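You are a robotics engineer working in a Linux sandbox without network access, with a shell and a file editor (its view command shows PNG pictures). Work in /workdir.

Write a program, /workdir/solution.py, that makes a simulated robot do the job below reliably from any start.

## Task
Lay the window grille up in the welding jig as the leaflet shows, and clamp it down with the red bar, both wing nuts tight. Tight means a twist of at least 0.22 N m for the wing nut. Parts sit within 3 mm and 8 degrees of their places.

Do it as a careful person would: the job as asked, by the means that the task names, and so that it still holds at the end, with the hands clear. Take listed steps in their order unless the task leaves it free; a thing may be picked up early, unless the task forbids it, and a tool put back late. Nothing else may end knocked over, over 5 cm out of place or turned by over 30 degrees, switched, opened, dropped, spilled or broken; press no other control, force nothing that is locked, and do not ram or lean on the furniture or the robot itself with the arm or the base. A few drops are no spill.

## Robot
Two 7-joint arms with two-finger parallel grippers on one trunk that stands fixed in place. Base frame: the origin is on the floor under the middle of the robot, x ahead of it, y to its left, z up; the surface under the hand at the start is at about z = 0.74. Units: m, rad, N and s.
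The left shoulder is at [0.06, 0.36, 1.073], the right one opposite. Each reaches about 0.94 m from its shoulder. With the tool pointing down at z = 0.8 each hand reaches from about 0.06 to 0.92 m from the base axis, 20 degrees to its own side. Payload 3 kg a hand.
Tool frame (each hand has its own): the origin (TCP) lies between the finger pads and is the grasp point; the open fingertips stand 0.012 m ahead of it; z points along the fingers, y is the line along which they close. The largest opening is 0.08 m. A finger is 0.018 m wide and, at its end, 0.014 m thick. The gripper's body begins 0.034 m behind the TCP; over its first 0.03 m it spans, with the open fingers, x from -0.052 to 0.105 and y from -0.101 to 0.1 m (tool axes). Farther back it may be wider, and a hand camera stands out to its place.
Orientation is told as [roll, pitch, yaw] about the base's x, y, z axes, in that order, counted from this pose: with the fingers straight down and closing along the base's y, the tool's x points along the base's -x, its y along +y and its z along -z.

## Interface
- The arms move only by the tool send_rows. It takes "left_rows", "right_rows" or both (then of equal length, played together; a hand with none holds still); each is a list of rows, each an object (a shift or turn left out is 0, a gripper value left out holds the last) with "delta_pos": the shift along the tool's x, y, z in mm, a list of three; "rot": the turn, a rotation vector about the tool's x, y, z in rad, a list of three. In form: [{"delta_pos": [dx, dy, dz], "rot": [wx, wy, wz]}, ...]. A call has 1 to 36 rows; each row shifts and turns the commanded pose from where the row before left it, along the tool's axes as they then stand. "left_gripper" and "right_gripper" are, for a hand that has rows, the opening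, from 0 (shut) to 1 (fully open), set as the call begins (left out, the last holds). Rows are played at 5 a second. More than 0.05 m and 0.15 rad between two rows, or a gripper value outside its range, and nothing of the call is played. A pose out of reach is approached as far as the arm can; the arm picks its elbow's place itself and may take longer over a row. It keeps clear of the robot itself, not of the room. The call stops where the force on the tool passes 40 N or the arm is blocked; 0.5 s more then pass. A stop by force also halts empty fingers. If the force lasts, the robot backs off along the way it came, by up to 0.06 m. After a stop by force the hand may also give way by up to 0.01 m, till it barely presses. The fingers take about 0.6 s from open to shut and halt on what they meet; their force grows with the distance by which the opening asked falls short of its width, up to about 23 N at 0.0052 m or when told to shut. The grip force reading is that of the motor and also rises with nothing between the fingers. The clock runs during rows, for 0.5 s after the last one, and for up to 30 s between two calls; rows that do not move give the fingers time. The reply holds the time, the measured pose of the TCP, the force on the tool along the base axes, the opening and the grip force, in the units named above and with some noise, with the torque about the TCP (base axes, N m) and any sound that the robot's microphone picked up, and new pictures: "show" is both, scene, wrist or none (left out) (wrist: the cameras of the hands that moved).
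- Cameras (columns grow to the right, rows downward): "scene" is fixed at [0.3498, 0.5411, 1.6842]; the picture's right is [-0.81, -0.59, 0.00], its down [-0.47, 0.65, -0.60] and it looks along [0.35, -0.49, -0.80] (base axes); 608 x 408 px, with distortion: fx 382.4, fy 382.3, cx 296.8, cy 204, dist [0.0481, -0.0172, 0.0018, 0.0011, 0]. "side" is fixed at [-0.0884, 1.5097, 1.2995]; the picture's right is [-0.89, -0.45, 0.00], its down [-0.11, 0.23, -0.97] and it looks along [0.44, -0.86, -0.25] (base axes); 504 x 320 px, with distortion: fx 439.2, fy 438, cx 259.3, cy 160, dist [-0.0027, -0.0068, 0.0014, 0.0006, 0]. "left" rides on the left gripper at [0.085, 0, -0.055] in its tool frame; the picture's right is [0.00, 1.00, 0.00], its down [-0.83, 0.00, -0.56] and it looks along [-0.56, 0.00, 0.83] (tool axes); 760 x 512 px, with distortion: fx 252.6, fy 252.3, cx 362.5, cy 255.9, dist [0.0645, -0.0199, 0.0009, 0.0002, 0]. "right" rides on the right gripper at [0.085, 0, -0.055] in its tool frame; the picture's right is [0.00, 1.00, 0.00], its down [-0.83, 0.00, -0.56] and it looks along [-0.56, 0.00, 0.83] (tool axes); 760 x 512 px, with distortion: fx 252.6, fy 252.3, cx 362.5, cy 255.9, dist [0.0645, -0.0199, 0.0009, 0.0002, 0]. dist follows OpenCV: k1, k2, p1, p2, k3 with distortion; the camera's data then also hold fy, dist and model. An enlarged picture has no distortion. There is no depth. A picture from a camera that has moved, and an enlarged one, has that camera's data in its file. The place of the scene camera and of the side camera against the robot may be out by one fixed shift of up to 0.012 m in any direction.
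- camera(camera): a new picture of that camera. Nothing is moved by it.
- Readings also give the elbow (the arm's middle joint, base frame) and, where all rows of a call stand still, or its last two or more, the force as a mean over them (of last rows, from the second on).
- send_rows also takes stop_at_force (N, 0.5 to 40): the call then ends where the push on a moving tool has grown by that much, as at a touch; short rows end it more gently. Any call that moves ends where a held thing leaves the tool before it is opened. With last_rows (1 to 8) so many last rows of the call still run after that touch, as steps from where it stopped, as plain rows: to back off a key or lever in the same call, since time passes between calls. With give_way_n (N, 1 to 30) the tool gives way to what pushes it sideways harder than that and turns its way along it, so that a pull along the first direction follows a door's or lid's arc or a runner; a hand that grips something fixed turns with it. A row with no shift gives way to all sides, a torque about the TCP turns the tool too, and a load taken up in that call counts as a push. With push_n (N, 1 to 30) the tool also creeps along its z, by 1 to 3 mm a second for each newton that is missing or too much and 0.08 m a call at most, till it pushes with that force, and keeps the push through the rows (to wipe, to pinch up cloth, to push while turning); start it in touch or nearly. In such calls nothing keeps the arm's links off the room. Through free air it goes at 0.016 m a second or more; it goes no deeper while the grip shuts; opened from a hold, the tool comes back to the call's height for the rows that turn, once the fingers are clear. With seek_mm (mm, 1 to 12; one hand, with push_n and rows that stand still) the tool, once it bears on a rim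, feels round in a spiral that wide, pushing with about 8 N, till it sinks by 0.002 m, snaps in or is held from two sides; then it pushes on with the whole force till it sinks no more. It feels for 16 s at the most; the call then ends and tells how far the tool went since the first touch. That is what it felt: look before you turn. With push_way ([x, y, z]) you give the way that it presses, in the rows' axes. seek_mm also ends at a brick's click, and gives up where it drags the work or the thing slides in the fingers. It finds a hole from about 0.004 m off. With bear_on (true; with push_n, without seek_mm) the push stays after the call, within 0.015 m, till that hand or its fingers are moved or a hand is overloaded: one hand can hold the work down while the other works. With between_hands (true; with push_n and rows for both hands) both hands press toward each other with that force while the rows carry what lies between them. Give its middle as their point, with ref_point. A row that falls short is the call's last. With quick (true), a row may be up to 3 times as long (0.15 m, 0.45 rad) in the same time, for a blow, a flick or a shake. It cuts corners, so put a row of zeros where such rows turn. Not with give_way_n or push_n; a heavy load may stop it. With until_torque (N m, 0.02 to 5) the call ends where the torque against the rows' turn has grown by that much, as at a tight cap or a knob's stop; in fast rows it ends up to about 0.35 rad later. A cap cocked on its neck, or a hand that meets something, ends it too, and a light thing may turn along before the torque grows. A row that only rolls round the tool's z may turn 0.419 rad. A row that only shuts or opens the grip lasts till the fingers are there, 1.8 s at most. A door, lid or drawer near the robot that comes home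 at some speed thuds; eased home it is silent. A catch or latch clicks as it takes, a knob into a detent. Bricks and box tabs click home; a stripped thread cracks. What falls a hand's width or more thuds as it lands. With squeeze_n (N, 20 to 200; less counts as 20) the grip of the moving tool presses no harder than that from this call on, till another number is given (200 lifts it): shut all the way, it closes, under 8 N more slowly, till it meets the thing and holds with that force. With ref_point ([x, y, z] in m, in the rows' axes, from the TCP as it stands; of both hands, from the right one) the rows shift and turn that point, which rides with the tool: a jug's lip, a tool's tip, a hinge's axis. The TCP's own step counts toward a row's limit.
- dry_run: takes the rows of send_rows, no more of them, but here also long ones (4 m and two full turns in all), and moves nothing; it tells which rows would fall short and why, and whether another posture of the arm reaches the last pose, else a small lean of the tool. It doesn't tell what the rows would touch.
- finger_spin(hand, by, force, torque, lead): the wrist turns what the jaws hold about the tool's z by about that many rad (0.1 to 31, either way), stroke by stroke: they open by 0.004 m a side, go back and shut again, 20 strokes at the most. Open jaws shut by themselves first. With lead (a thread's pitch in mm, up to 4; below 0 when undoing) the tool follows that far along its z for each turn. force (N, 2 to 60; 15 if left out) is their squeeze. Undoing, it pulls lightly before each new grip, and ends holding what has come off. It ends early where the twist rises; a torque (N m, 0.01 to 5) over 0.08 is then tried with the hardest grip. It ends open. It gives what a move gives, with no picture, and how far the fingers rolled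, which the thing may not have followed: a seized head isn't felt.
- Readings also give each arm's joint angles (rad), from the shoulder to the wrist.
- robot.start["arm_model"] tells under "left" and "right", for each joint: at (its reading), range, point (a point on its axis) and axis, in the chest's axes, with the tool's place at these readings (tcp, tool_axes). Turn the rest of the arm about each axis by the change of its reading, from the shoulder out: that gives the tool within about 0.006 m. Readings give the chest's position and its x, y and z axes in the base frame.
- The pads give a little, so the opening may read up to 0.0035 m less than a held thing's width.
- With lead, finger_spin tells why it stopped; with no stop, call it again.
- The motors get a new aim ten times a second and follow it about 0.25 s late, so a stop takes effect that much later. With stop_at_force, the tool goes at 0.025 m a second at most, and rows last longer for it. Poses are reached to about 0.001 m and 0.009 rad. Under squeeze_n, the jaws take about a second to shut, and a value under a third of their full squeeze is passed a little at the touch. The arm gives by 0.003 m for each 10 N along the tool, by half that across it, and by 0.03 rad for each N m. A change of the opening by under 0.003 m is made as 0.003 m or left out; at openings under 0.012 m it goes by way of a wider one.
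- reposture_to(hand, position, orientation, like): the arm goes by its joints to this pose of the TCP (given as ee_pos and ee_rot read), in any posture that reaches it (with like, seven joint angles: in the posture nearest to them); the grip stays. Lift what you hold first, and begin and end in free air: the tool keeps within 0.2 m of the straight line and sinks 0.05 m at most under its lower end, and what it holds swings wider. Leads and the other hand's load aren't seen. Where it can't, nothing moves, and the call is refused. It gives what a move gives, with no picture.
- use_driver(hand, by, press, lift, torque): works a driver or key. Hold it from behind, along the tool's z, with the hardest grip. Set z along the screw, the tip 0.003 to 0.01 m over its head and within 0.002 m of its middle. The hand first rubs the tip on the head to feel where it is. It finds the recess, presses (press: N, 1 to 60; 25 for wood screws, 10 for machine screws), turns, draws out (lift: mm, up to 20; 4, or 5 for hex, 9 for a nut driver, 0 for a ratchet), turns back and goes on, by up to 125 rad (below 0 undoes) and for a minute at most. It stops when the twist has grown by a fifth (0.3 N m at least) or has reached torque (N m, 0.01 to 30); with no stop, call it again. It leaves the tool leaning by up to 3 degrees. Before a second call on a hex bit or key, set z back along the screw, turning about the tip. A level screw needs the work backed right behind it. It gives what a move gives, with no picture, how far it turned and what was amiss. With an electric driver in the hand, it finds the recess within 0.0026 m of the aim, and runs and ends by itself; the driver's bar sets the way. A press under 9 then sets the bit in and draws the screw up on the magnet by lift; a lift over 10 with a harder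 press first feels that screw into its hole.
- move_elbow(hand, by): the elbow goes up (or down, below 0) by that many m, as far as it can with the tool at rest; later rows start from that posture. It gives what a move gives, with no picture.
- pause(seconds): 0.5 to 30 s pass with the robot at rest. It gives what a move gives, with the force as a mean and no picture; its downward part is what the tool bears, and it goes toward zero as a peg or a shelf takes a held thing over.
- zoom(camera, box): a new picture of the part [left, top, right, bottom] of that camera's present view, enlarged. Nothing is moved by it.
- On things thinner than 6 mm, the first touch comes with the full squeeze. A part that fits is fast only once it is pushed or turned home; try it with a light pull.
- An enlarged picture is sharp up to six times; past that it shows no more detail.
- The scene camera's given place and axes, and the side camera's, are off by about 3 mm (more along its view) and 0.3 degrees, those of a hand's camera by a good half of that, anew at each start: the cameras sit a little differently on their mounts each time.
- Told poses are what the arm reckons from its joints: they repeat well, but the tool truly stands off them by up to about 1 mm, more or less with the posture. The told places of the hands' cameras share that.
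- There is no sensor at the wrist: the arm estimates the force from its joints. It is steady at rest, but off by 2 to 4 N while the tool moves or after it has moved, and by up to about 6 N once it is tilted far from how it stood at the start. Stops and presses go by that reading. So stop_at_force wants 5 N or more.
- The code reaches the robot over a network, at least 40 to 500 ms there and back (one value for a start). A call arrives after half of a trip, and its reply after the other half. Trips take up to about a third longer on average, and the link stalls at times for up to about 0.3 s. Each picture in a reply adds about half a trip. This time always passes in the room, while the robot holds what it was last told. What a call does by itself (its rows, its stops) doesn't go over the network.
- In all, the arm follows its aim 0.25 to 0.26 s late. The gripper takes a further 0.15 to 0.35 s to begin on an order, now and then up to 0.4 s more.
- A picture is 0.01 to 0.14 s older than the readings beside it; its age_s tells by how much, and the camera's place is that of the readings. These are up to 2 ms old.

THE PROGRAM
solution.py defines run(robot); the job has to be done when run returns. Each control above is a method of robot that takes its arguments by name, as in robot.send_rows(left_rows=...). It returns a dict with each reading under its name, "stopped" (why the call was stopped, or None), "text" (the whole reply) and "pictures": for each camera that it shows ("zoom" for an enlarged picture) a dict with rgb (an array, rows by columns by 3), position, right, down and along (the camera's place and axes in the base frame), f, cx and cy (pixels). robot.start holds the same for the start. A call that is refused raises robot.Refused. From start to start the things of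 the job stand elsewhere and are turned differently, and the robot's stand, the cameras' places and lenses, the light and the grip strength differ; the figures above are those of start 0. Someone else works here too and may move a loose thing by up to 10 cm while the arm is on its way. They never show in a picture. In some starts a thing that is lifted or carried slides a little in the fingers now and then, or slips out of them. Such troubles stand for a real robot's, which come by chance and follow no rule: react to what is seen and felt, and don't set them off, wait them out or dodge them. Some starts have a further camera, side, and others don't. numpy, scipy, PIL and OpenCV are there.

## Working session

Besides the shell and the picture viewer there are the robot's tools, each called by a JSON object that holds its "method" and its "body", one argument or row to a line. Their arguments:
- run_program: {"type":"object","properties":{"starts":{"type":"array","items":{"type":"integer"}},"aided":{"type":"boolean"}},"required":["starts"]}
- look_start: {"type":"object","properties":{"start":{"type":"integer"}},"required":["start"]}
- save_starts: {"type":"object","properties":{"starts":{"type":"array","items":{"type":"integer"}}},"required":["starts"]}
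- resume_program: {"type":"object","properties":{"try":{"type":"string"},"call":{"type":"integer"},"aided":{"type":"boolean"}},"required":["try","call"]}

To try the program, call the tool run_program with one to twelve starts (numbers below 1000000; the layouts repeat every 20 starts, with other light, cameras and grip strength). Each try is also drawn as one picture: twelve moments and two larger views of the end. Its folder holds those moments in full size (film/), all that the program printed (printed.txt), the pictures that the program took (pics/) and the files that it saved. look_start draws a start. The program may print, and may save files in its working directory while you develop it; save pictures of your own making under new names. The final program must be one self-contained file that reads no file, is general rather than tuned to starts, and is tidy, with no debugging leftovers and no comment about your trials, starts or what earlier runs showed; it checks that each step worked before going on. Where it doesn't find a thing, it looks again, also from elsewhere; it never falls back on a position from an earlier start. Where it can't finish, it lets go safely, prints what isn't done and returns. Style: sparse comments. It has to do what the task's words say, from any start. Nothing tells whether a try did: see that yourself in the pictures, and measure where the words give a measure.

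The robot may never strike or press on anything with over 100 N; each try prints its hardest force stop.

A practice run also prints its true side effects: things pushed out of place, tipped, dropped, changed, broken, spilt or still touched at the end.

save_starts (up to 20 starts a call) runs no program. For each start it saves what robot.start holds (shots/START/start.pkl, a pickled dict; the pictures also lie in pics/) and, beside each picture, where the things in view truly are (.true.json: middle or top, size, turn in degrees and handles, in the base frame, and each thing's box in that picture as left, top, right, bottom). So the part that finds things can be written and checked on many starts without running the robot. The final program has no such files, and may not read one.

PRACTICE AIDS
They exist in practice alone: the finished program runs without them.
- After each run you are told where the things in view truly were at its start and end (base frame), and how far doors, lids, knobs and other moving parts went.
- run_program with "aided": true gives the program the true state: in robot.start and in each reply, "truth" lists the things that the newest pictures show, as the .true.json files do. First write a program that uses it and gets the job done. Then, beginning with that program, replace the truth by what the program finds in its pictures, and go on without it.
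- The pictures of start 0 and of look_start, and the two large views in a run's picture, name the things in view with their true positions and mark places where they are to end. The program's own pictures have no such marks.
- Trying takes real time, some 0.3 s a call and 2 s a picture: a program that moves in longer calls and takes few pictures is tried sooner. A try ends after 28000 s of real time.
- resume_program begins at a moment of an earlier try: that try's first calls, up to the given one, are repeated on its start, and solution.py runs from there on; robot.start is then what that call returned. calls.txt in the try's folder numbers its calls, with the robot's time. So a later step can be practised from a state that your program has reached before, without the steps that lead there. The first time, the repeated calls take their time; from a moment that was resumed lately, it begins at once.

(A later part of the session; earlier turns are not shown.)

```bash
cd /workdir && cat src/50_job.py
```

```text
# ---------------------------------------------------------------- the job

NUT_OPENING, TWIST = 54 * MM, 0.6
ELBOW_RADIUS, HEADROOM, SEAT_TOLERANCE = 0.115, 9 * MM, 2.3 * MM


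class Mishap(Exception):
    """A step went wrong; the part is looked for again near this spot."""

    def __init__(self, what, spot=None):
        super().__init__(what)
        self.spot = spot


class Unfinished(Exception):
    pass


class Job:
    SURVEY = [(0, 0.33, 0.42), (-0.17, -0.31, 0.33), (0.08, -0.33, 0.33)]
    SEARCH = [(x, y, 0.3) for y in (0, -0.23, -0.45, 0.27, 0.54) for x in (0.03, -0.22)]

    def __init__(self, robot):
        self.robot = robot
        self.arms = [Arm(robot, 'left'), Arm(robot, 'right')]
        self.jig = None
        self.loose, self.placed, self.cloth = [], [], np.zeros((0, 3))
        self.failures, self.mistaken, self.headroom = [], [], HEADROOM

    # -- moving about

    def room(self, without=()):
        obstacles = [apply(p.pose, p.shape.skin) for p in self.loose + self.placed if p not in without]
        return Room(self.jig, self.cloth, obstacles, self.failures)

    def other(self, arm):
        return self.arms[arm is self.arms[0]]

    def nearer(self, spot):
        return self.arms[int(spot[1] < 0)]

    def park(self, arm):
        rest = tool_at((0.48, self.jig[1, 3] + 0.44 * arm.side, self.jig[2, 3] + 0.2))
        if norm(arm.tool[:3, 3] - rest[:3, 3]) > 0.03:
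            self.travel(arm, rest, alone=False)

    def travel(self, arm, goal, opening=None, alone=True):
        """Moves over everything on the table, as low as that allows."""
        if alone:
            self.park(self.other(arm))
        room, routes = self.room(), []
        points = np.vstack([finger_skin(arm.width)[::4], finger_skin(opening or arm.width)[::4], HAND_SKIN]
                           + ([apply(arm.load.pose, arm.load.shape.skin[::11])] if arm.load else []))
        for retreat in (0, 0.07, 0.15):
            ends = [arm.tool] + [moved(T, retreat * self.inward(T)) for T in (arm.tool, goal)] + [goal]
            level = [raised(T, self.jig[2, 3] - T[2, 3]) for T in ends]
            swept = [apply(T, points) for T in arm.path(level[1:], 0.06, level[0])]
            depths = np.array([max(room.depth(q, wide=True), room.cloth_depth(q)) for q in swept])
            height = self.jig[2, 3] + self.headroom + depths[depths < 1].max(initial=0)
            ends = [raised(T, max(height - T[2, 3], 0)) for T in ends]
            strained = np.isinf(strain(arm, np.array(arm.path(ends[1:], 0.06, ends[0]))))
            routes.append((height + 0.2 * retreat + 0.02 * (depths > 1).sum() + 0.005 * strained.sum(), ends))
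        route = min(routes, key=lambda r: r[0])[1] + [goal]
        self.mind_elbow(arm, route)
        self.move(arm, *route, speed=0.12 if arm.load else 0.22, opening=opening)

    def inward(self, T):
        """The way from the leaflet and the walls into the open."""
        x, y, _ = apply(inv(self.jig), T[:3, 3])
        return self.jig[:3, :3] @ [-float(x > -0.05), 0.7 * float(y < SIDE_WALL + 0.2), 0]

    def mind_elbow(self, arm, route):
        """Changes posture first if on this route the elbow would near the wall or the joints would wind up."""
        lifted = raised(route[0], 0.04)
        path = arm.path(route, 0.2, lifted)

        def cost(start):
            angles, joints = arm.linkage.follow(start, path)
            spare = apply(inv(self.jig), joints[:, 3])[:, 1].min() - SIDE_WALL - ELBOW_RADIUS
            beyond = np.abs(angles - np.clip(angles, *arm.linkage.limits.T)).max()
            return (max(-spare, 0) / (5 * MM) + 10 * beyond + np.abs(angles[:, 2]).max() ** 2
                    + 0.3 * np.abs(start - arm.angles).max())

        best = min(arm.postures(lifted), key=cost)
        if cost(best) < cost(arm.angles) - 0.5:
            self.move(arm, lifted, speed=0.12)
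            arm.reposture(best)
            route[0] = lifted

    def stand_at(self, arm, T):
        """Brings the open hand to a pose for looking, or as near to it as there is room."""
        room = self.room()
        poses = [moved(T, self.inward(T) * back) for back in np.arange(0, 0.25, 0.01)]
        self.travel(arm, next((U for U in poses if room.rise(U, FULL_OPENING) < 0), poses[-1]), FULL_OPENING)

    def move(self, arm, *goals, **options):
        """Moves through free air; anything that ends the move early is a mishap."""
        done = arm.go(*goals, **options)
        self.check_load(arm)
        if not done and norm(arm.tool[:3, 3] - goals[-1][:3, 3]) > 4 * MM:
            self.headroom = min(self.headroom + 0.02, 0.07) if arm.reply['stopped'] else HEADROOM
            raise Mishap(f'the {arm.name} arm was stopped on its way', arm.tool[:3, 3])

    @staticmethod
    def check_load(arm):
        if arm.load and (arm.width < 0.4 * MM or 'left the tool' in (arm.reply['stopped'] or '')):
            shape, arm.load = arm.load.shape, None
            raise Mishap(f'the {shape.name} slipped out of the fingers', arm.tool[:3, 3])

    # -- looking

    def find_jig(self):
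        height = 0.756
        plate = plate_in([View(p) for p in self.robot.start['pictures'].values()], height, 4 * MM)
        guesses = ([plate[0]] if plate else []) + [np.array([0.65, y, height]) for y in (0, -0.25, 0.25)]
        for arm in self.arms[::-1]:
            for guess, yaw in itertools.product(guesses, (0.5, 0.2)):
                self.jig = flat(*guess) if arm is self.arms[1] else self.jig
                self.travel(arm, arm.vantage(guess, 0.3, -arm.side * yaw), FULL_OPENING)
                calibrated = arm.calibrate()
                view = arm.look(guess + lattice((-0.17, 0.17), (-0.18, 0.18), [0]))
                plate = plate_in([view], height, MM)
                seen = plate and fit_jig(view, *plate)
                if seen and seen.score > 0.7 and (calibrated or yaw < 0.5):
                    break
            else:
                raise Unfinished('the jig was not found')
            if arm is self.arms[1]:
                self.jig, guesses = seen.pose, [seen.pose[:3, 3]]
            arm.correct(view, seen.pose @ inv(self.jig))
            arm.border = self.jig[1, 3] - 0.2 * arm.side

    def observe(self, spot, distance, yaw=0.0):
        """Looks down on a spot and updates the list of loose parts."""
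        spot = np.r_[spot[:2], self.jig[2, 3]]
        arm = self.nearer(spot)
        self.stand_at(arm, arm.vantage(spot, distance, yaw + arm.bearing(spot)))
        view = arm.look(spot + lattice((-0.55, 0.55), (-0.6, 0.6), [0]) * distance)
        found = find_parts(view, self.jig, self.loose, self.placed, [s for s in SHAPES if self.wanted(s)])
        found = [p for p in found if self.credible(p)]
        for old in self.loose:
            own = apply(old.pose, old.shape.sparse)
            rivals = [p for p in found if (p.distance(own) < 3 * MM).mean() > 0.2]
            aside = view.shows(view.project(own)).mean() < 0.95 or norm(old.at - spot) > 0.6 * distance
            if aside and all(p.merit < old.merit for p in rivals):
                found = [p for p in found if p not in rivals] + [old]
        self.loose = [p for shape in SHAPES for p in sorted((p for p in found if p.shape is shape),
                                                            key=lambda p: -p.merit)[:self.wanted(shape)]]
        cloth = cloth_in(view, self.jig)
        self.cloth = max(self.cloth, cloth, key=len)
        return view

    def credible(self, part):
        """Marks a sighting down for each close look that found no such part there."""
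        part.score -= 0.1 * sum(p.shape is part.shape and norm(p.at - part.at) < 10 * MM for p in self.mistaken)
        return part.score > 0.6

    def wanted(self, shape):
        return len(dict(LEAFLET)[shape]) - sum(p.shape is shape for p in self.placed)

    def missing(self, shape):
        return self.wanted(shape) - sum(p.shape is shape for p in self.loose)

    def look_for(self, shape, spot, distance, yaw):
        """Looks at a spot, and from a second side if a missing part may lie on other parts there."""
        view, arm = self.observe(spot, distance, yaw), self.nearer(spot)
        others = self.loose + self.placed
        guesses = fallen_guesses(shape, view, self.jig, others) if self.missing(shape) else []
        if guesses:
            spot = np.r_[spot[:2], self.jig[2, 3]]
            self.stand_at(arm, arm.vantage(spot, distance, yaw + arm.bearing(spot) + arm.side * 60 * DEG, 30))
            views = [view, arm.look([T[:3, 3] for T in guesses], shape.radius + 0.03)]
            found = filter(self.credible, (fit_fallen(shape, T, views, self.jig, others) for T in guesses))
            self.loose += sorted(found, key=lambda p: -p.score)[:1]

    def search(self, shape):
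        for yaw in (0, 0.6):
            for x, y, distance in self.SURVEY + self.SEARCH:
                self.look_for(shape, apply(self.jig, (x, y, 0)), distance, yaw)
                if not self.missing(shape):
                    return
            self.mistaken = []
        raise Unfinished(f'a {shape.name} was not found')

    def register(self, arm, view, *parts):
        """Corrects the arm's idea of where it is by what the view shows of the jig."""
        high = [p for p in self.placed if p.shape in (CLAMP, NUT)]
        hidden = view.hidden | view.cover([(p.shape.prisms, p.pose) for p in (*parts, *high)], 4)
        covered = hidden | view.cover([(p.shape.prisms, p.pose) for p in self.placed] + [(POSTS, self.jig)], 4)
        shown = view.shows(view.project(apply(self.jig, DRAWING.points)), covered)
        points, tangents = [DRAWING.points[shown]], [DRAWING.tangents[shown]]
        for part in self.placed:
            shape, T = part.shape, inv(self.jig) @ part.pose
            top = (shape.points[:, 2] > 5 * MM) & view.shows(view.project(apply(part.pose, shape.points)), hidden)
            points.append(apply(T, shape.points[top]))
            tangents.append(shape.tangents[top] @ T[:3, :3].T)
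        marks = Marks(np.vstack(points), np.vstack(tangents), np.arange(sum(map(len, points))) < shown.sum())
        seen = fit(marks, self.jig, [view], (3, 3, 3, 0.03, 0.03, 0.3),
                   prior=moved(self.jig, turn=turn_between(np.eye(4), arm.frame)))
        if seen.score > 0.6 and seen.count > 40:
            arm.correct(view, seen.pose @ inv(self.jig))
        view.screens = list(self.placed)
        view.discount_glare()
        return seen

    def sight_load(self, arm):
        """Measures where the held part is against the jig."""
        load, shape = arm.load, arm.load.shape
        near = apply(load.pose, shape.points)
        view = arm.look(apply(arm.tool, near[np.abs(near[:, 0]) < 0.1]), 0.035)
        self.register(arm, view, Part(shape, arm.tool @ load.pose))
        steps = nudges((8 * MM, 17), (0, 1), (5 * MM, 11), (0, 1), (10 * MM / shape.radius, 15), (0, 1))
        seen = track(shape, arm.tool @ steps @ load.pose, view, (2, 2, 2, 2, 2, 2))
        if shape in BARS:
            level = track(shape, (arm.tool @ load.pose)[None], view, (2, 2, 0.05, 0.05, 0.05, 2))
            seen = level if level.score > seen.score - 0.15 else seen
        found = with_end_found(shape, seen.pose, view) if shape in SQUARE_BARS else seen.pose
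        if seen.score < 0.6 or found is None:
            raise Mishap(f'the {shape.name} does not lie in the fingers as it should')
        load.pose = inv(arm.tool) @ found

    # -- handling parts

    def pick(self, plan):
        arm, part, shape, askew = plan.arm, plan.part, plan.part.shape, pose(turn=(plan.askew, 0, 0))

        def before(height):
            T = part.pose @ askew @ plan.hold
            return moved(T, unit(UP - T[:3, 1] * T[2, 1]) * height)

        self.travel(arm, before(35 * MM), plan.opening)
        view = arm.look(apply(part.pose, shape.points), 15 * MM)
        if self.in_jig(part):
            self.register(arm, view, part)
        seen = find_again(part, view)
        if seen.score < (0.65 if self.failures else 0.77):
            self.failures.append(before(0))
            self.mistaken.append(part)
            self.loose.remove(part)
            raise Mishap(f'the {shape.name} is not where it was', part.at)
        planned, part.pose = part.pose, seen.pose
        rise = max(self.room([part]).rise(before(0), plan.opening), 0)
        if norm(turn_between(planned, part.pose)) > 8 * DEG or rise > 2 * MM:
            raise Mishap(f'the {shape.name} needs another grip')
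        plan.hold = inv(part.pose @ askew) @ before(rise)
        self.failures.append(before(0))
        for aside in at_height([(0, 0), *circle(MM, n=3)], 0):
            self.move(arm, moved(before(17 * MM), aside), speed=0.05)
            arm.go(moved(before(0), aside), speed=0.025, stop_at_force=10)
            if arm.tool[2, 3] - before(0)[2, 3] < 2.5 * MM:
                break
        else:
            arm.go(before(25 * MM), speed=0.05)
            raise Mishap(f'the fingers met something beside the {shape.name}', part.at)
        arm.grip(0)
        self.loose.remove(part)
        arm.load = Part(shape, inv(arm.tool) @ part.pose @ askew)
        arm.load.pose[1, 3] = inv(plan.hold)[1, 3]
        surplus = arm.width / MM - plan.grip.width
        if arm.width < 0.4 * MM or not -7.5 < surplus < (6 if shape in SQUARE_BARS else 2.5):
            self.release(arm, plan.opening)
            raise Mishap(f'the grip on the {shape.name} failed', part.at)
        self.move(arm, before(14 * MM), speed=0.05)
        self.failures.pop()
        if surplus > 2.5:
            raise Mishap(f'the {shape.name} is held by its edges')

    def release(self, arm, opening):
        arm.load = None
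        arm.grip(opening)
        arm.go(raised(arm.tool, 0.012), raised(arm.tool, 0.04), speed=0.05)

    def put_down(self, arm, goal):
        final, opening = goal @ inv(arm.load.pose), arm.width + 10 * MM
        final = raised(final, max(self.room().rise(final, opening), 0.5 * MM))
        self.travel(arm, raised(final, 15 * MM))
        arm.go(final, speed=0.025, stop_at_force=10)
        self.loose.append(Part(arm.load.shape, goal))
        self.release(arm, opening)

    def unload(self, arm):
        """Lays the held part on the table and returns where."""
        shape, spot = arm.load.shape, self.free_spot([arm.load])
        puts, goals = put_down_poses(shape, inv(arm.load.pose)[None], spot, self.jig)
        self.put_down(arm, goals[0, (strain(arm, puts) + awkwardness(shape, goals)).argmin()])
        return spot

    def shove(self, plan):
        """Slides a part that cannot be gripped where it lies into the open."""
        _, arm, part, start, end, from_above = plan
        shift = (end - start)[:3, 3]
        self.failures.append(start)
        self.travel(arm, raised(start, 0.025), 0)
        if from_above:
            arm.touch_down(start)
            arm.go(moved(arm.tool, shift), speed=0.025, push_n=12, push_way=(-start[2, :3]).tolist())
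< truncated lines 299-345 >
... SPEAR:
            over_pins = raised(plan.goal @ held, 9 * MM)
            arm.go(moved(over_pins, off_rail), over_pins, speed=0.01, stop_at_force=15)
        return self.lower(arm, final, rise > 2 * MM and shape not in BARS)

    def outward(self, place):
        return self.jig[:3, 0] * np.sign(place[0, 3] - self.jig[0, 3])

    def inspect(self, arm, shape, place):
        """Looks aslant at a place, in doubt from two sides. Returns the part there and how far off it is."""
        views = []
        for yaw in (-45, 25):
            self.stand_at(arm, arm.vantage(place[:3, 3], 0.24, arm.side * yaw * DEG, 34))
            views.append(arm.look(apply(place, shape.points), 0.025))
            self.register(arm, views[-1], Part(shape, place), Part(shape, raised(place, 6 * MM)))
            seen, offset = fit_seated(shape, place, views)
            if offset < SEAT_TOLERANCE and seen.score > 0.7:
                break
        if seen.score < 0.55:
            raise Mishap(f'the {shape.name} is not seen in its place', place[:3, 3])
        return Part(shape, seen.pose, seen.score, views[0]), offset

    def nudge(self, arm, part, place):
        """Pushes a seated ring or scroll out against its rail, to leave room for the part that comes next to it."""
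        out = self.outward(place)
        touch = apply(place, [0, -4 * MM * (part.shape is SCROLL), 3 * MM + FINGER_TIP])
        end = tool_at(touch - out * (part.shape.high[0] + FINGER_HALF_WIDTH - 0.7 * MM), yaw_of(self.jig))
        start = moved(end, -out * 8 * MM)
        self.travel(arm, raised(start, 15 * MM), 0)
        arm.go(start, end, start, speed=0.01, stop_at_force=12)
        self.move(arm, raised(start, 0.03), speed=0.05)

    def settle(self, part):
        """Rubs on the higher end of a bar that hangs just above its place."""
        end = max(apply(part.pose, part.shape.high * [[0.7, 0, 1], [-0.7, 0, 1]]), key=lambda p: p[2])
        arm = self.nearer(end - self.jig[:3, 3])
        touch = tool_at(end + UP * FINGER_TIP, -arm.side * 45 * DEG)
        self.travel(arm, raised(touch, 8 * MM), 0)
        arm.touch_down(touch)
        arm.go(*[moved(arm.tool, (*p, 0)) for p in circle(1.5 * MM, n=12)], speed=0.01, push_n=10)
        self.move(arm, raised(touch, 0.03), speed=0.05)

    def confirm(self, arm, shape, place):
        """Counts the part as placed if it is seen to sit in its place."""
        part, offset = self.inspect(arm, shape, place)
        if shape is CLAMP and np.isinf(offset) and gap(shape, part.pose, place)[1] < 12 * MM:
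            self.settle(part)
            part, offset = self.inspect(arm, shape, place)
        inward = (place[:3, 3] - part.at) @ self.outward(place)
        beside = apply(self.jig, apply(inv(self.jig), place[:3, 3]) * [-1 if shape is SCROLL else 0, 1, 1])
        if (shape in (RING, SCROLL) and np.isfinite(offset) and inward > (0.8 if shape is RING else 1.3) * MM
                and all(norm(p.at - beside) > 0.01 for p in self.placed)):
            self.nudge(max(self.arms, key=lambda a: a.slack(tool_at(beside))), part, place)
            part, offset = self.inspect(arm, shape, place)
        if offset > SEAT_TOLERANCE:
            self.loose.append(part)
            raise Mishap(f'the {shape.name} does not sit in its place')
        self.placed.append(replace(part, view=None))

    def review(self):
        """Looks the whole grille over; a part that has come out of its place counts as loose again."""
        arm = self.nearer(self.jig[:3, 3])
        self.stand_at(arm, arm.vantage(self.jig[:3, 3], 0.3, -arm.side * 45 * DEG, 30))
        view = arm.look(np.vstack([apply(p.pose, p.shape.corners) for p in self.placed]), 0.01)
        self.register(arm, view)
        for part in list(self.placed):
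            shape, top = part.shape, part.shape.points[:, 2] > 5 * MM
            seen = fit(Marks(shape.points[top], shape.tangents[top]), part.pose, [view], (1, 1, 0.05, 0.02, 0.02, 2),
                       (1.2, 0.8))
            if seen.score < 0.65 or gap(shape, seen.pose, part.pose)[0] > 2 * MM:
                self.placed.remove(part)
                place = min(self.open_places(), key=lambda step: norm(step[1][:3, 3] - part.at))[1]
                with contextlib.suppress(Mishap):
                    self.confirm(arm, shape, place)

    def sight_nut(self, arm, place):
        """The nut on the stud under the hand, or None."""
        view = arm.look([place[:3, 3]], 0.06)
        self.register(arm, view, *(Part(NUT, place @ S) for S in turns(12)))
        steps = nudges((MM, 3), (MM, 3), (5 * MM, 11), (0, 1), (0, 1), (90 * DEG, 46))
        seen = track(NUT, raised(place, 3 * MM) @ steps, view, (0.2, 0.2, 2, 0.1, 0.1, 5))
        return Part(NUT, seen.pose, seen.score) if seen.score > 0.65 else None

    def run_down(self, arm, place):
        """Spins the held nut down to just above the clamp, which would tip under one tight nut alone."""
        arm.load, due = None, 2 * np.pi * THREAD_TRAVEL / THREAD_LEAD
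        for _ in range(5):
            arm.read(self.robot.finger_spin(hand=arm.name, by=min(due, 17), lead=THREAD_LEAD / MM, torque=0.3))
            due -= arm.reply.get('fingers rolled', 0)
            if arm.reply['stopped'] or due < 0.5:
                break
        self.release(arm, NUT_OPENING)
        nut = self.sight_nut(arm, place)
        if not nut:
            raise Mishap('the wing nut is not on its stud', place[:3, 3])
        return nut

    def tighten(self, place):
        """Turns the nut by its hub, where the jaws cannot cam off the wings, until it resists."""
        arm = self.nearer(place[:3, 3] - self.jig[:3, 3])
        self.travel(arm, tool_at(place[:3, 3] + UP * 0.05, arm.middle_yaw(place)), NUT_OPENING)
        nut, stalls = self.sight_nut(arm, place), 0
        for _ in range(16):
            if not nut:
                raise Unfinished('a wing nut is not on its stud')
            point = np.r_[place[:2, 3], max(nut.at[2], place[2, 3]) + 8.5 * MM]
            start = max((tool_at(point, yaw_of(nut.pose) + k * np.pi) for k in (0, 1)),
                        key=lambda T: arm.roll(T) * (arm.roll(T) < 145 * DEG) - 9 * (arm.roll(T) >= 145 * DEG))
            stroke = arm.roll(start) + 140 * DEG
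            self.move(arm, raised(start, 0.03))
            arm.go(start, speed=0.025, stop_at_force=10)
            arm.grip(0)
            arm.go(moved(start, -UP * THREAD_LEAD * stroke / (2 * np.pi), -UP * stroke), until_torque=TWIST)
            resisted = 'torque' in (arm.reply['stopped'] or '')
            self.release(arm, NUT_OPENING)
            before, nut = nut, self.sight_nut(arm, place)
            if nut and resisted and abs(nut.pose[:3, 0] @ before.pose[:3, 1]) < 0.05 and nut.at[2] < place[2, 3] + 3 * MM:
                return
        raise Unfinished('a wing nut did not get tight')

    def free_spot(self, parts):
        """A spot for one of these parts on the bare table before the board, where both hands reach."""
        spots = apply(self.jig, lattice([BOARD[0, 0] - 0.075, BOARD[0, 0] - 0.11], np.arange(-0.2, 0.21, 0.02), [0]))
        others = np.vstack([self.cloth, [self.jig[:3, 3]]] + [apply(p.pose, p.shape.sparse) for p in self.loose
                                                              if [p] != parts])
        clear = norm(spots[:, None, :2] - others[:, :2]).min(1) - parts[0].shape.radius
        return spots[(np.minimum(clear, 0.07) - 0.1 * np.abs(spots[:, 1]) + 0.1 * spots[:, 0]).argmax()]

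    def direct(self, parts, place, allowance, gone=()):
        """The best plan straight to the place, unless it costs that much more than one with an ideal grip."""
        planner = functools.partial(plan_direct, place=place)
        room = self.room(without=self.loose)
        ideals = [planner(arm, Part(parts[0].shape, place), room, np.inf, ideal=True) for arm in self.arms]
        if not any(ideals):
            raise Unfinished(f'the place of a {parts[0].shape.name} cannot be reached')
        return best_plan(planner, self.arms, parts, lambda taken: self.room([*taken, *gone]),
                         min(plan.cost for plan in ideals if plan) + allowance)

    def detour(self, parts, place=None):
        """The best plan that moves one of these parts to where it is easier to take to the place."""
        shape, spot, onward = parts[0].shape, self.free_spot(parts), [0]

        def best(candidates, costs, room_for):
            return best_plan(functools.partial(plan_fetch, spot=spot, onward=costs), self.arms, candidates, room_for)

        if place is not None and shape in (SCROLL, SPEAR):
            lying = [set_down(shape, pose(spot) @ S, self.jig) for S in turns(12)]
            plans = [self.direct([Part(shape, T)], place, 3, parts) for T in lying]
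            onward = [plan.cost if plan else 12 for plan in plans]
        elif shape is NUT and tilt_of(parts[0].pose) > 60 * DEG:
            lying = [set_down(shape, pose(spot) @ S @ pose(-parts[0].at) @ parts[0].pose, self.jig) for S in turns(12)]
            plans = [best([Part(shape, T)], onward, lambda _: self.room(parts)) for T in lying]
            onward = [0.3 * plan.cost if plan else 6 for plan in plans]
        return best(parts, (onward + np.roll(onward, 1) + np.roll(onward, -1)) / 3, self.room)

    def fetch(self, parts, place=None):
        plan = self.detour(parts, place)
        if not plan or self.room().dent(plan.part.pose @ plan.hold) > SLIGHT_DENT:
            shoves = [s for part in parts for arm in self.arms for s in plan_shoves(arm, part, self.room([part]))]
            if shoves:
                self.shove(min(shoves, key=lambda shove: shove.cost))
                return
        if not plan:
            return self.make_room(parts[0])
        self.pick(plan)
        self.put_down(plan.arm, plan.goal)
        self.observe(plan.goal[:3, 3], 0.2 + plan.part.shape.radius)

    def make_room(self, part):
        """Takes out the ornament beside which a fallen part cannot be gripped."""
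        near = [p for p in self.placed if p.shape in (SCROLL, RING, DIAMOND) and norm(p.at - part.at) < 0.05]
        if not near or part.score < 0.75:
            self.mistaken.append(part)
            raise Mishap(f'the {part.shape.name} cannot be gripped', part.at)
        self.loose.append(min(near, key=lambda p: norm(p.at - part.at)))
        self.placed.remove(self.loose[-1])
        self.fetch(self.loose[-1:])

    def in_jig(self, part):
        return outside(PLATE, apply(inv(self.jig) @ part.pose, part.shape.sparse)).min() < -5 * MM

    def on_top(self, part):
        q = apply(inv(self.jig) @ part.pose, part.shape.sparse)
        return self.in_jig(part) or q[:, 2].mean() > BOARD_TOP + 11 * MM

    def attempt(self, shape, place, patient):
        """Brings a part one step nearer to this place; returns whether it lies there now."""
        if self.missing(shape):
            self.search(shape)
        strays = [p for p in self.loose if p.shape is not shape and p.score > 0.75 and self.in_jig(p)]
        if strays:
            self.fetch(strays[:1])
            return False
        parts = [p for p in self.loose if p.shape is shape]
        parts = [p for p in parts if self.on_top(p)] or parts
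        for part in parts:
            if shape is not NUT and norm(part.at - place[:3, 3]) < 1.5 * MM and tilt_of(part.pose) < DEG:
                self.loose.remove(part)
                self.confirm(self.nearer(part.at), shape, place)
                return True
        plan = self.direct(parts, place, 1.2 if patient else 6)
        if not plan:
            self.fetch(parts, place)
            return False
        self.pick(plan)
        entered = self.lay(plan)
        if shape in (CLAMP, NUT) and not entered:
            raise Mishap(f'the {shape.name} did not go over the stud')
        if shape is NUT:
            self.placed.append(self.run_down(plan.arm, place))
            return True
        self.release(plan.arm, release_opening(plan.grip))
        self.confirm(plan.arm, shape, place)
        return True

    def fill(self, shape, place):
        spot, regrips = None, 0
        self.failures, self.mistaken, self.headroom = [], [], HEADROOM
        for tries in range(24):
            try:
                for arm in self.arms:
                    spot = self.unload(arm) if arm.load else spot
                if spot is not None:
                    self.look_for(shape, spot, 0.22 + shape.radius, (0, 0, 0.6, -0.6)[tries % 4])
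                    spot = None
                if tries % 8 == 7:
                    self.survey()
                if self.attempt(shape, place, regrips < 2):
                    return
                regrips += 1
            except Mishap as mishap:
                print(f'{mishap}; trying again')
                spot = mishap.spot
        raise Unfinished(f'a {shape.name} would not go into its place')

    def places(self):
        return [(shape, self.jig @ flat(x * MM, y * MM, z * MM, yaw * DEG))
                for shape, places in LEAFLET for x, y, z, yaw in places]

    def open_places(self):
        return [(shape, place) for shape, place in self.places()
                if not any(p.shape is shape and norm(p.at - place[:3, 3]) < 0.015 for p in self.placed)]

    def survey(self):
        for x, y, distance in self.SURVEY:
            self.observe(apply(self.jig, (x, y, 0)), distance)

    @staticmethod
    def persist(step, *arguments):
        for _ in range(3):
            try:
                return step(*arguments)
            except Mishap as mishap:
                print(f'{mishap}; trying again')
        return step(*arguments)

    def assemble(self):
        reviews = 0
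        while self.open_places():
            if self.open_places()[0][0] is CLAMP and reviews < 4:
                self.persist(self.review)
                reviews += 1
            self.fill(*self.open_places()[0])
        first, second = (place for shape, place in self.places() if shape is NUT)
        for place in (second, first, second):
            self.persist(self.tighten, place)

    def left_to_do(self):
        missing = [f'{self.wanted(shape)} x {shape.name}' for shape, _ in LEAFLET if self.wanted(shape)]
        return ', '.join(missing + ['tightening the wing nuts'])

    def clear_hands(self):
        for arm in sorted(self.arms, key=lambda arm: not arm.load):
            if arm.load:
                self.unload(arm)
            if self.jig is not None:
                self.park(arm)


def run(robot):
    job = Job(robot)
    try:
        job.persist(job.find_jig)
        job.persist(job.survey)
        job.assemble()
        print('The grille is laid up and clamped, and both wing nuts are tight.')
    except (Unfinished, Mishap, robot.Refused) as trouble:
        print(f'Not finished: {trouble}. Not done: {job.left_to_do()}.')
    try:
        job.persist(job.clear_hands)
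    except (Mishap, robot.Refused) as trouble:
        print(f'The hands are not clear: {trouble}.')
```

```bash
cd /workdir && for r in 036 037 038 039 040 041; do echo "== $r"; cat runs/${r}_*/printed.txt; done; tail -5 solution.py; cat nuts2.py
```

```text
== 036
r 136:-0.10/17.7 168:-0.00/17.7 => 169 true [0.706, -0.075, 0.772] y180.0 t0
r 189:-0.12/17.7 193:-0.07/17.7 197:-0.07/17.7 201:-0.04/17.7 205:-0.06/17.7 209:0.02/17.7 213:-0.01/17.7 217:-0.10/17.7 221:-0.12/17.7 225:-0.12/17.7 229:0.01/17.7 233:-0.08/17.7 237:-0.20/17.7 241:-0.18/17.7 245:-0.05/17.7 249:-0.09/17.7 253:-0.11/17.7 257:-0.12/17.7 261:-0.06/17.7 265:-0.05/17.7 269:-0.02/17.7 273:0.00/17.7 277:-0.07/17.7 281:-0.04/17.7 285:-0.02/17.7 289:-0.02/17.7 293:-0.12/17.4 297:-0.06/17.4 301:-0.04/17.4 305:-0.12/17.4 309:-0.03/17.4 313:0.10/17.7 317:0.07/17.7 321:0.02/17.7 325:0.06/17.7 329:0.05/18.0 333:0.06/18.0 337:0.13/18.0 341:0.28/18.3 345:0.29/18.3 => 343 true [0.706, -0.076, 0.772] y180.0 t0
l 94:-0.00/17.7 106:0.05/17.7 => 106 true [0.706, -0.076, 0.772] y180.0 t0
l 166:0.12/17.7 170:0.13/17.7 => 171 true [0.706, -0.076, 0.772] y180.0 t0
l 187:0.12/17.7 191:0.09/17.7 195:0.06/17.7 199:0.11/17.7 203:0.11/17.7 207:0.12/17.7 211:0.18/17.7 215:0.22/17.7 219:0.24/17.7 223:0.19/17.7 227:0.15/17.7 231:0.10/17.7 235:0.13/17.7 239:0.16/17.7 243:0.12/17.7 247:0.08/17.7 251:0.16/17.7 255:0.15/17.7 259:0.15/17.7 263:0.07/17.7 267:0.07/17.7 271:0.10/17.7 275:0.20/17.7 279:0.05/17.7 283:0.08/17.7 287:0.38/18.0 => 285 true [0.706, -0.076, 0.772] y180.0 t0
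l 289:0.71/18.3 293:1.15/19.7 297:1.30/22.0 => 284 true [0.706, -0.076, 0.772] y180.0 t0
r 347:0.51/18.3 351:0.88/19.4 355:0.83/20.9 359:0.95/22.0 363:0.98/23.5 => 351 true [0.706, -0.076, 0.772] y180.0 t0
time: 1514.9
left_ee_pos: [0.48, 0.3639, 0.9544]
left_ee_rot: [-0.002, 0.002, 0.004]
left_force: [0.2, -1.6, -1.1]
left_mean force: [0.23, -1.58, -1.07]
left_torque: [0.18, 0.12, 0.01]
left_width: 0.0542
left_grasp_force: 0.1
left_joint angles: [-0.014, -0.195, 0.005, 2.627, 0.003, 0.712, -0.01]
left_elbow: [0.0789, 0.36, 1.3988]
right_ee_pos: [0.7059, -0.2067, 0.831]
right_ee_rot: [0.002, -0.002, 1.744]
right_force: [0.1, -1.6, 0.4]
right_mean force: [0.0, -1.65, 0.43]
right_torque: [0.2, -0.24, -0.16]
right_width: 0.0539
right_grasp_force: 0.1
right_joint angles: [0.169, 0.665, 0.07, 1.752, -0.063, 0.728, -1.471]
right_elbow: [0.3149, -0.3111, 1.2709]
right joints allow a turn about the tool's z of: [4.014, -2.618]
chest position: [0.0001, -0.0001, 1.0731]
chest axes: [[1.0, 0.0, 0.0], [0.0, 1.0, 0.0], [0.0, 0.0, 1.0]]
== 037
r 136:-9 184:-14 => 195 true [0.707, -0.075, 0.772] y180.0 t0
r 239:4 => 241 true [0.707, -0.076, 0.772] y180.0 t0
r 249:-12 => 251 true [0.707, -0.076, 0.772] y180.0 t0
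l 94:5 106:13 => 108 true [0.706, -0.076, 0.772] y180.0 t0
l 236:14 240:10 => 241 true [0.706, -0.076, 0.772] y180.0 t0
l 257:9 261:16 265:16 269:16 273:9 277:7 281:7 285:15 289:24 293:20 297:19 301:31 305:19 309:33+ 313:37+ 317:43+ 321:45++ 325:59++ 329:63+++ 333:72+++ 337:84+++ 341:87++++++ 345:81+++++++++ => 337 true [0.706, -0.076, 0.772] y180.0 t0
l 341:63++ 345:86+++++ => 340 true [0.706, -0.076, 0.772] y180.0 t0
r 259:-1 263:8 267:12 271:6 275:1 279:4 283:7 287:4 291:9 295:13 299:13 303:16 307:14 311:13+ 315:7+ 319:9+ 323:19+ 327:26+ 331:30+ 335:22+ 339:20+ 343:22+ => 341 true [0.706, -0.076, 0.772] y180.0 t0
l 344:58++ 348:84+++++ 352:87+++++++++ 356:96++++++++++++ 360:110+++++++++++++++ => 349 true [0.706, -0.076, 0.772] y180.0 t0
== 038
back r 290:-9 287:-16 284:-22 281:-13 278:-18 275:-10 272:-11 269:-16 266:-18 263:-25 260:-17 257:-24 254:-12 251:-10 => 247
r 259:14 263:19 267:11 271:-7 275:-5 279:1 283:-1 287:7 291:36+ 295:81++++ 299:102+++++++++++ 303:136++++++++++++++++++ => 288 true [0.706, -0.076, 0.772] y180.0 t0
back l 344:4 341:-3+ 338:-34++ 335:-60+++ 332:-69+++ 329:-61+++ 326:-60+++ 323:-53+++ 320:-43+++ 317:-44+++ 314:-32++ 311:-35++ 308:-34++ 305:-33++ 302:-32+ 299:-16+ 296:-13+ 293:-15+ 290:-12+ 287:-4 284:-7 281:3 278:5 275:2 => 275
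l 279:12 283:9 287:23 291:10 295:14 299:28 303:31+ 307:29+ 311:41+ 315:40++ 319:55++ 323:65++ 327:73+++ 331:73+++ 335:82+++ 339:78++++++ 343:86++++++++ 347:89+++++++++ 351:92+++++++++ 355:97++++++++++++ => 345 true [0.706, -0.076, 0.772] y180.0 t0
== 039
l 94:8 106:7 => 108 true [0.706, -0.075, 0.772] y180.0 t0
l 244:-5 284:6 288:3 => 290 true [0.706, -0.075, 0.772] y180.0 t0
l 298:12 302:12 => 302 true [0.706, -0.075, 0.772] y180.0 t0
l 318:17 322:14 326:26+ 330:36+ 334:36+ 338:42++ 342:44++ 346:59++ => 343 true [0.706, -0.075, 0.772] y180.0 t0
back l 338:-34++ 328:-20++ 318:-13+ 308:-5+ 298:-10 288:-0 278:10 268:-1 => 268
r 136:-2 184:-8 => 195 true [0.706, -0.075, 0.772] y180.0 t0
r 239:-9 => 239 true [0.706, -0.075, 0.772] y180.0 t0
r 259:-12 263:-11 267:3 271:2 275:8 279:-5 283:-0 287:6 291:55++ 295:91+++++ 299:110++++++++++++ => 288 true [0.706, -0.076, 0.772] y180.0 t0
l 272:6 276:12 280:8 284:10 288:9 292:15 296:26 300:35+ 304:30+ 308:45+ 312:46+ 316:50++ 320:55++ 324:65+++ 328:72+++ 332:79+++ => 327 true [0.706, -0.076, 0.772] y180.0 t0
back r 290:-14 287:-14 284:-14 281:-7 278:-2 275:-3 272:-10 269:5 => 264
back l 329:-1 326:-9+ 323:-31++ 320:-46++ 317:-44++ 314:-34++ 311:-37++ 308:-26++ => 311
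== 040
r 136:1 184:-11 => 188 
r 200:-5 => 200 
l 94:5 106:10 => 108 
l 244:8 280:12 => 282 
l 298:4 302:19 306:29 310:30 314:27+ 318:34+ 322:46++ 326:58++ 330:66++ 334:72++ => 330 
r 236:12 240:-2 => 243 
r 259:-7 263:2 267:2 271:-2 275:-1 279:14 283:15 287:11 291:7 295:23 299:3 303:14+ 307:8+ 311:11 315:15+ 319:8+ 323:15+ 327:12+ 331:11+ 335:17+ 339:17+ 343:19+ 347:19+ 351:30+ 355:28+ 359:30+ 363:46++ => 360 
r 364:30++ 368:30++ 372:30++ 376:54++ 380:99+++++ 384:108+++++++++++ => 373 
back r 375:-11 372:-23 369:-52+ 366:-47+ 363:-35+ 360:-41+ 357:-37+ 354:-39+ => 356
back l 332:-4 329:-5+ 326:-30++ 323:-60+++ 320:-62+++ 317:-59+++ 314:-55+++ 311:-49+++ => 314
== 041
l 94:9 106:6 => 110 
l 246:2 286:4 => 287 
l 307:11 311:10 => 311 
l 327:21+ 331:14+ 335:27+ 339:44++ 343:39++ 347:61++ => 344 
back l 324:-19++ 299:-1+ 274:1 => 275
back r -3:-9 -11:-9 -19:-7 -27:-1 -35:-13 -43:-7 -51:-1 -59:-22 -67:-3 -75:-5 -83:-7 -91:-5 -99:-14 -107:-18 => -118
r 2:1 6:-1 => 9 
r 145:-5 181:-7 185:-7 => 196 
r 256:-5 260:-0 => 264 
r 280:-4 284:-7 288:-7 292:2 296:4 300:2 304:-8 308:-8 312:0 316:-4 320:-6 324:0 328:5 332:-3 336:4 340:7+ 344:8+ 348:2+ 352:26+ 356:21+ 360:29+ 364:32+ 368:35+ 372:34+ 376:34+ 380:36+ 384:38++ 388:57++ 392:52++ 396:48++ 400:59++ 404:55+++ 408:59+++ 412:66+++ 416:66+++ 420:79+++++++ 424:74+++++++++ => 415 
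back r 417:-19 414:-17 411:-43+ 408:-61++ 405:-80+++ 402:-65+++ 399:-50+++ 396:-53+++ => 400
        j.release(arm,NUT_OPENING); before,nut=nut,j.sight_nut(arm,place)
        t=(yaw_of(before.pose)-yaw_of(nut.pose))/DEG; t+=180*round((-d-t)/180); tot[k]+=t
        builtins.print('back',k,*out,f'=> {tot[k]:.0f}')
    turn('l',345,fine=330); back('l',80,25); back('r',110,8); turn('r',460,.7,fine=280); back('r',20)
    dump('rec',rec)
import re,sys,glob,numpy as np
for r in sorted(g for a in sys.argv[1:] for g in glob.glob(f'runs/{a}_start*')):
    log=open(r+'/log.txt').read()
    if '== tighten' not in log: continue
    full={int(l.split()[0]):l for l in open(r+'/full.txt')}
    j7=lambda n: eval(re.findall(r'\[[^]]*\]',full[n])[4])[6]
    out=[]
    for seg in log.split('== tighten')[1:]:
        ns=[int(n)+1 for n in re.findall(r'#(\d+) grip',seg)]
        y=[[float(x) for x in re.findall(r'-?\d+\.\d*',l)][-1] for l in seg.split('\n') if 'track' in l]
        d=[]
        for n,a,b in zip(ns,y,y[1:]):
            roll=abs(j7(n)-j7(n-1))*57.3; t=a-b; t+=180*round((roll-20-t)/180); d.append((round(roll),round(t)))
        out.append(f'y0 {y[0]:.0f} {d} tot {sum(t for _,t in d)} y {y[-1]:.0f}')
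    print(r[-3:],' | '.join(out[:2]))
```

```bash
cd /workdir; python nuts2.py 028 030 031 032 033; grep -n "THREAD" src/*.py; grep -n finger_spin runs/033_start135/calls.txt | cut -c1-400; sed -n 299,346p src/50_job.py
```

```text
t61 y0 18 [(192, 220), (137, 123), (37, 10), (33, 5), (31, 0)] tot 358 y 21 | y0 -29 [(194, 197), (111, 90), (32, 0)] tot 287 y 43
t69 y0 1 [(190, 208), (158, 139), (34, 5), (34, 1)] tot 353 y 8 | y0 -43 [(195, 194), (117, 94), (33, 0)] tot 288 y 28
t74 y0 18 [(191, 219), (140, 126), (31, 0)] tot 345 y 33 | y0 2 [(221, 230), (83, 60), (32, 0)] tot 290 y 72
t76 y0 17 [(200, 220), (139, 119), (35, 8), (37, 8), (32, 0)] tot 355 y 22 | y0 -43 [(195, 191), (123, 99), (34, 1)] tot 291 y 27
104 y0 15 [(189, 216), (136, 121), (32, 2)] tot 339 y 36 | y0 -29 [(193, 198), (112, 90), (33, 0)] tot 288 y 42
105 y0 16 [(195, 221), (134, 119), (32, 2)] tot 342 y 35 | y0 -43 [(184, 188), (118, 101), (33, 0)] tot 289 y 28
108 y0 -15 [(169, 191), (159, 144), (33, 3), (36, 6), (32, 1)] tot 345 y -0 | y0 -43 [(183, 188), (119, 100), (33, 0)] tot 288 y 28
111 y0 -28 [(162, 182), (160, 148), (38, 10), (31, 0)] tot 340 y -9 | y0 -44 [(186, 214), (96, 74), (31, 0)] tot 288 y 28
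112 y0 2 [(188, 210), (152, 133), (33, 1)] tot 344 y 18 | y0 -42 [(192, 194), (117, 96), (33, 0)] tot 290 y 27
120 y0 2 [(189, 211), (150, 131), (33, 2)] tot 344 y 18 | y0 -43 [(191, 194), (117, 96), (31, 0)] tot 290 y 27
121 y0 15 [(189, 217), (142, 132), (31, 1)] tot 350 y 26 | y0 -30 [(193, 219), (92, 69), (28, 0)] tot 288 y 42
126 y0 18 [(200, 221), (139, 119), (39, 8), (32, 1)] tot 349 y 28 | y0 -44 [(193, 211), (101, 77), (26, 0)] tot 288 y 28
127 y0 1 [(188, 209), (151, 132), (33, 3), (32, 1)] tot 345 y 15 | y0 -44 [(190, 213), (99, 75), (32, 0)] tot 288 y 28
129 y0 1 [(191, 208), (146, 129), (31, 0)] tot 337 y 24 | y0 -46 [(193, 192), (118, 94), (32, 0)] tot 286 y 27
133 y0 1 [(188, 209), (148, 130), (33, 2)] tot 341 y 19 | y0 -44 [(190, 193), (115, 95), (32, 0)] tot 288 y 28
134 y0 18 [(192, 219), (138, 123), (32, 1)] tot 343 y 34 | y0 26 [(243, 254), (83, 60), (31, 0)] tot 314 y 73
135 y0 -28 [(168, 185), (163, 158), (67, 39), (34, 2)] tot 384 y -52 | y0 -45 [(192, 196), (112, 92), (32, 0)] tot 288 y 27
136 y0 17 [(200, 221), (151, 131), (32, 0)] tot 352 y 25 | y0 -43 [(196, 214), (127, 112), (33, 0)] tot 326 y -8
137 y0 -29 [(161, 182), (159, 148), (42, 14), (32, 1)] tot 345 y -15 | y0 -43 [(187, 214), (97, 74), (32, 0)] tot 288 y 29
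139 y0 16 [(191, 216), (139, 124), (32, 2)] tot 342 y 34 | y0 -29 [(199, 222), (91, 66), (31, 0)] tot 288 y 43
142 y0 1 [(188, 209), (156, 137), (35, 8), (34, 4), (34, 0)] tot 358 y 3 | y0 -43 [(190, 192), (118, 97), (32, 0)] tot 289 y 28
src/10_shapes.py:249:THREAD_TRAVEL, THREAD_LEAD = 6.5 * MM, 1.25 * MM
src/40_plan.py:200:        spins = [moved(S, UP * THREAD_TRAVEL) for S in turns(24)]
src/50_job.py:430:        arm.load, due = None, 2 * np.pi * THREAD_TRAVEL / THREAD_LEAD
src/50_job.py:432:            arm.read(self.robot.finger_spin(hand=arm.name, by=min(due, 17), lead=THREAD_LEAD / MM, torque=0.3))
src/50_job.py:457:            arm.go(moved(start, -UP * THREAD_LEAD * stroke / (2 * np.pi), -UP * stroke), until_torque=TWIST)
355:355 855.2 s finger_spin
356:356 920.5 s finger_spin
372:372 1011.9 s finger_spin
373:373 1077.5 s finger_spin
        elif arm.go(start, speed=0.025, stop_at_force=10):
            arm.go(end, moved(end, -unit(shift) * 5 * MM), speed=0.025, stop_at_force=15)
        self.move(arm, raised(arm.tool, 0.04), speed=0.05)
        self.observe(part.at + arm.tool[:3, 3] - start[:3, 3], 0.22 + part.shape.radius)

    def lower(self, arm, final, shallow):
        """Lowers the held part, circling for the way in. In a shallow grip it can catch on an edge unfelt."""
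        for radius in (0, 1.3 * MM, 0.7 * MM, 2.1 * MM):
            if radius:
                pressed = raised(final, max(arm.tool[2, 3] - final[2, 3] - 0.7 * MM, 0.5 * MM))
                arm.go(*[moved(pressed, (*p, 0)) for p in circle(radius, n=12)], pressed, speed=0.01,
                       stop_at_force=25)
            arm.go(final, speed=0.01, stop_at_force=9)
            self.check_load(arm)
            if arm.tool[2, 3] - final[2, 3] < (3.2 if arm.load.shape is NUT else 2) * MM and (radius or not shallow):
                return True
        return False

    def heel_in(self, arm, goal):
        """Puts one end of a bar down between the rails, presses it against its rail and lowers the other end."""
        heel = np.sign(apply(inv(goal) @ arm.tool, CAMERA[:3, 3])[0]) * goal[:3, 0]
        stages = [(-2.5, 20, 3), (-2.5, 11, 3), (1.3, 11, 3), (1.3, 6.5, 0), (0, 6.5, 0)]
        arm.go(*[moved(goal, (heel * along + UP * up) * MM, np.cross(UP, heel) * tilt * DEG) @ inv(arm.load.pose)
                 for along, up, tilt in stages], speed=0.01, stop_at_force=25)

    def lay(self, plan):
        """Brings the held part over its place, lines it up by sight and lowers it."""
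        arm, shape = plan.arm, plan.part.shape
        rim = STUD_HEIGHT * MM if shape in (CLAMP, NUT) else 12 * MM
        hover = raised(plan.goal, self.jig[2, 3] + rim + 5 * MM - apply(plan.goal, shape.corners)[:, 2].min())
        shown = moved(hover, (-18 * MM * (shape is CLAMP), 0, 3 * MM))
        self.travel(arm, raised(shown, 4 * MM) @ inv(arm.load.pose))
        for _ in range(4):
            self.sight_load(arm)
            if max(gap(shape, arm.tool @ arm.load.pose, shown)) < 2.5 * MM:
                break
            self.move(arm, shown @ inv(arm.load.pose), speed=0.03)
        held = inv(arm.load.pose)
        off_rail = self.outward(plan.goal) * {RING: -1.8 * MM, SPEAR: 1.8 * MM}.get(shape, 0)
        rise = max(self.room().rise(plan.goal @ held, release_opening(plan.grip)), 0)
        final = raised(plan.goal @ held, rise)
        self.move(arm, moved(hover, off_rail) @ held, speed=0.03)
        if shape is RING:
            return self.lower(arm, moved(final, off_rail), True) and arm.go(final, speed=0.01, stop_at_force=12)
        if shape in (PLAIN, TWISTED):
            self.heel_in(arm, plan.goal)
        if shape is SPEAR:
            over_pins = raised(plan.goal @ held, 9 * MM)
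```

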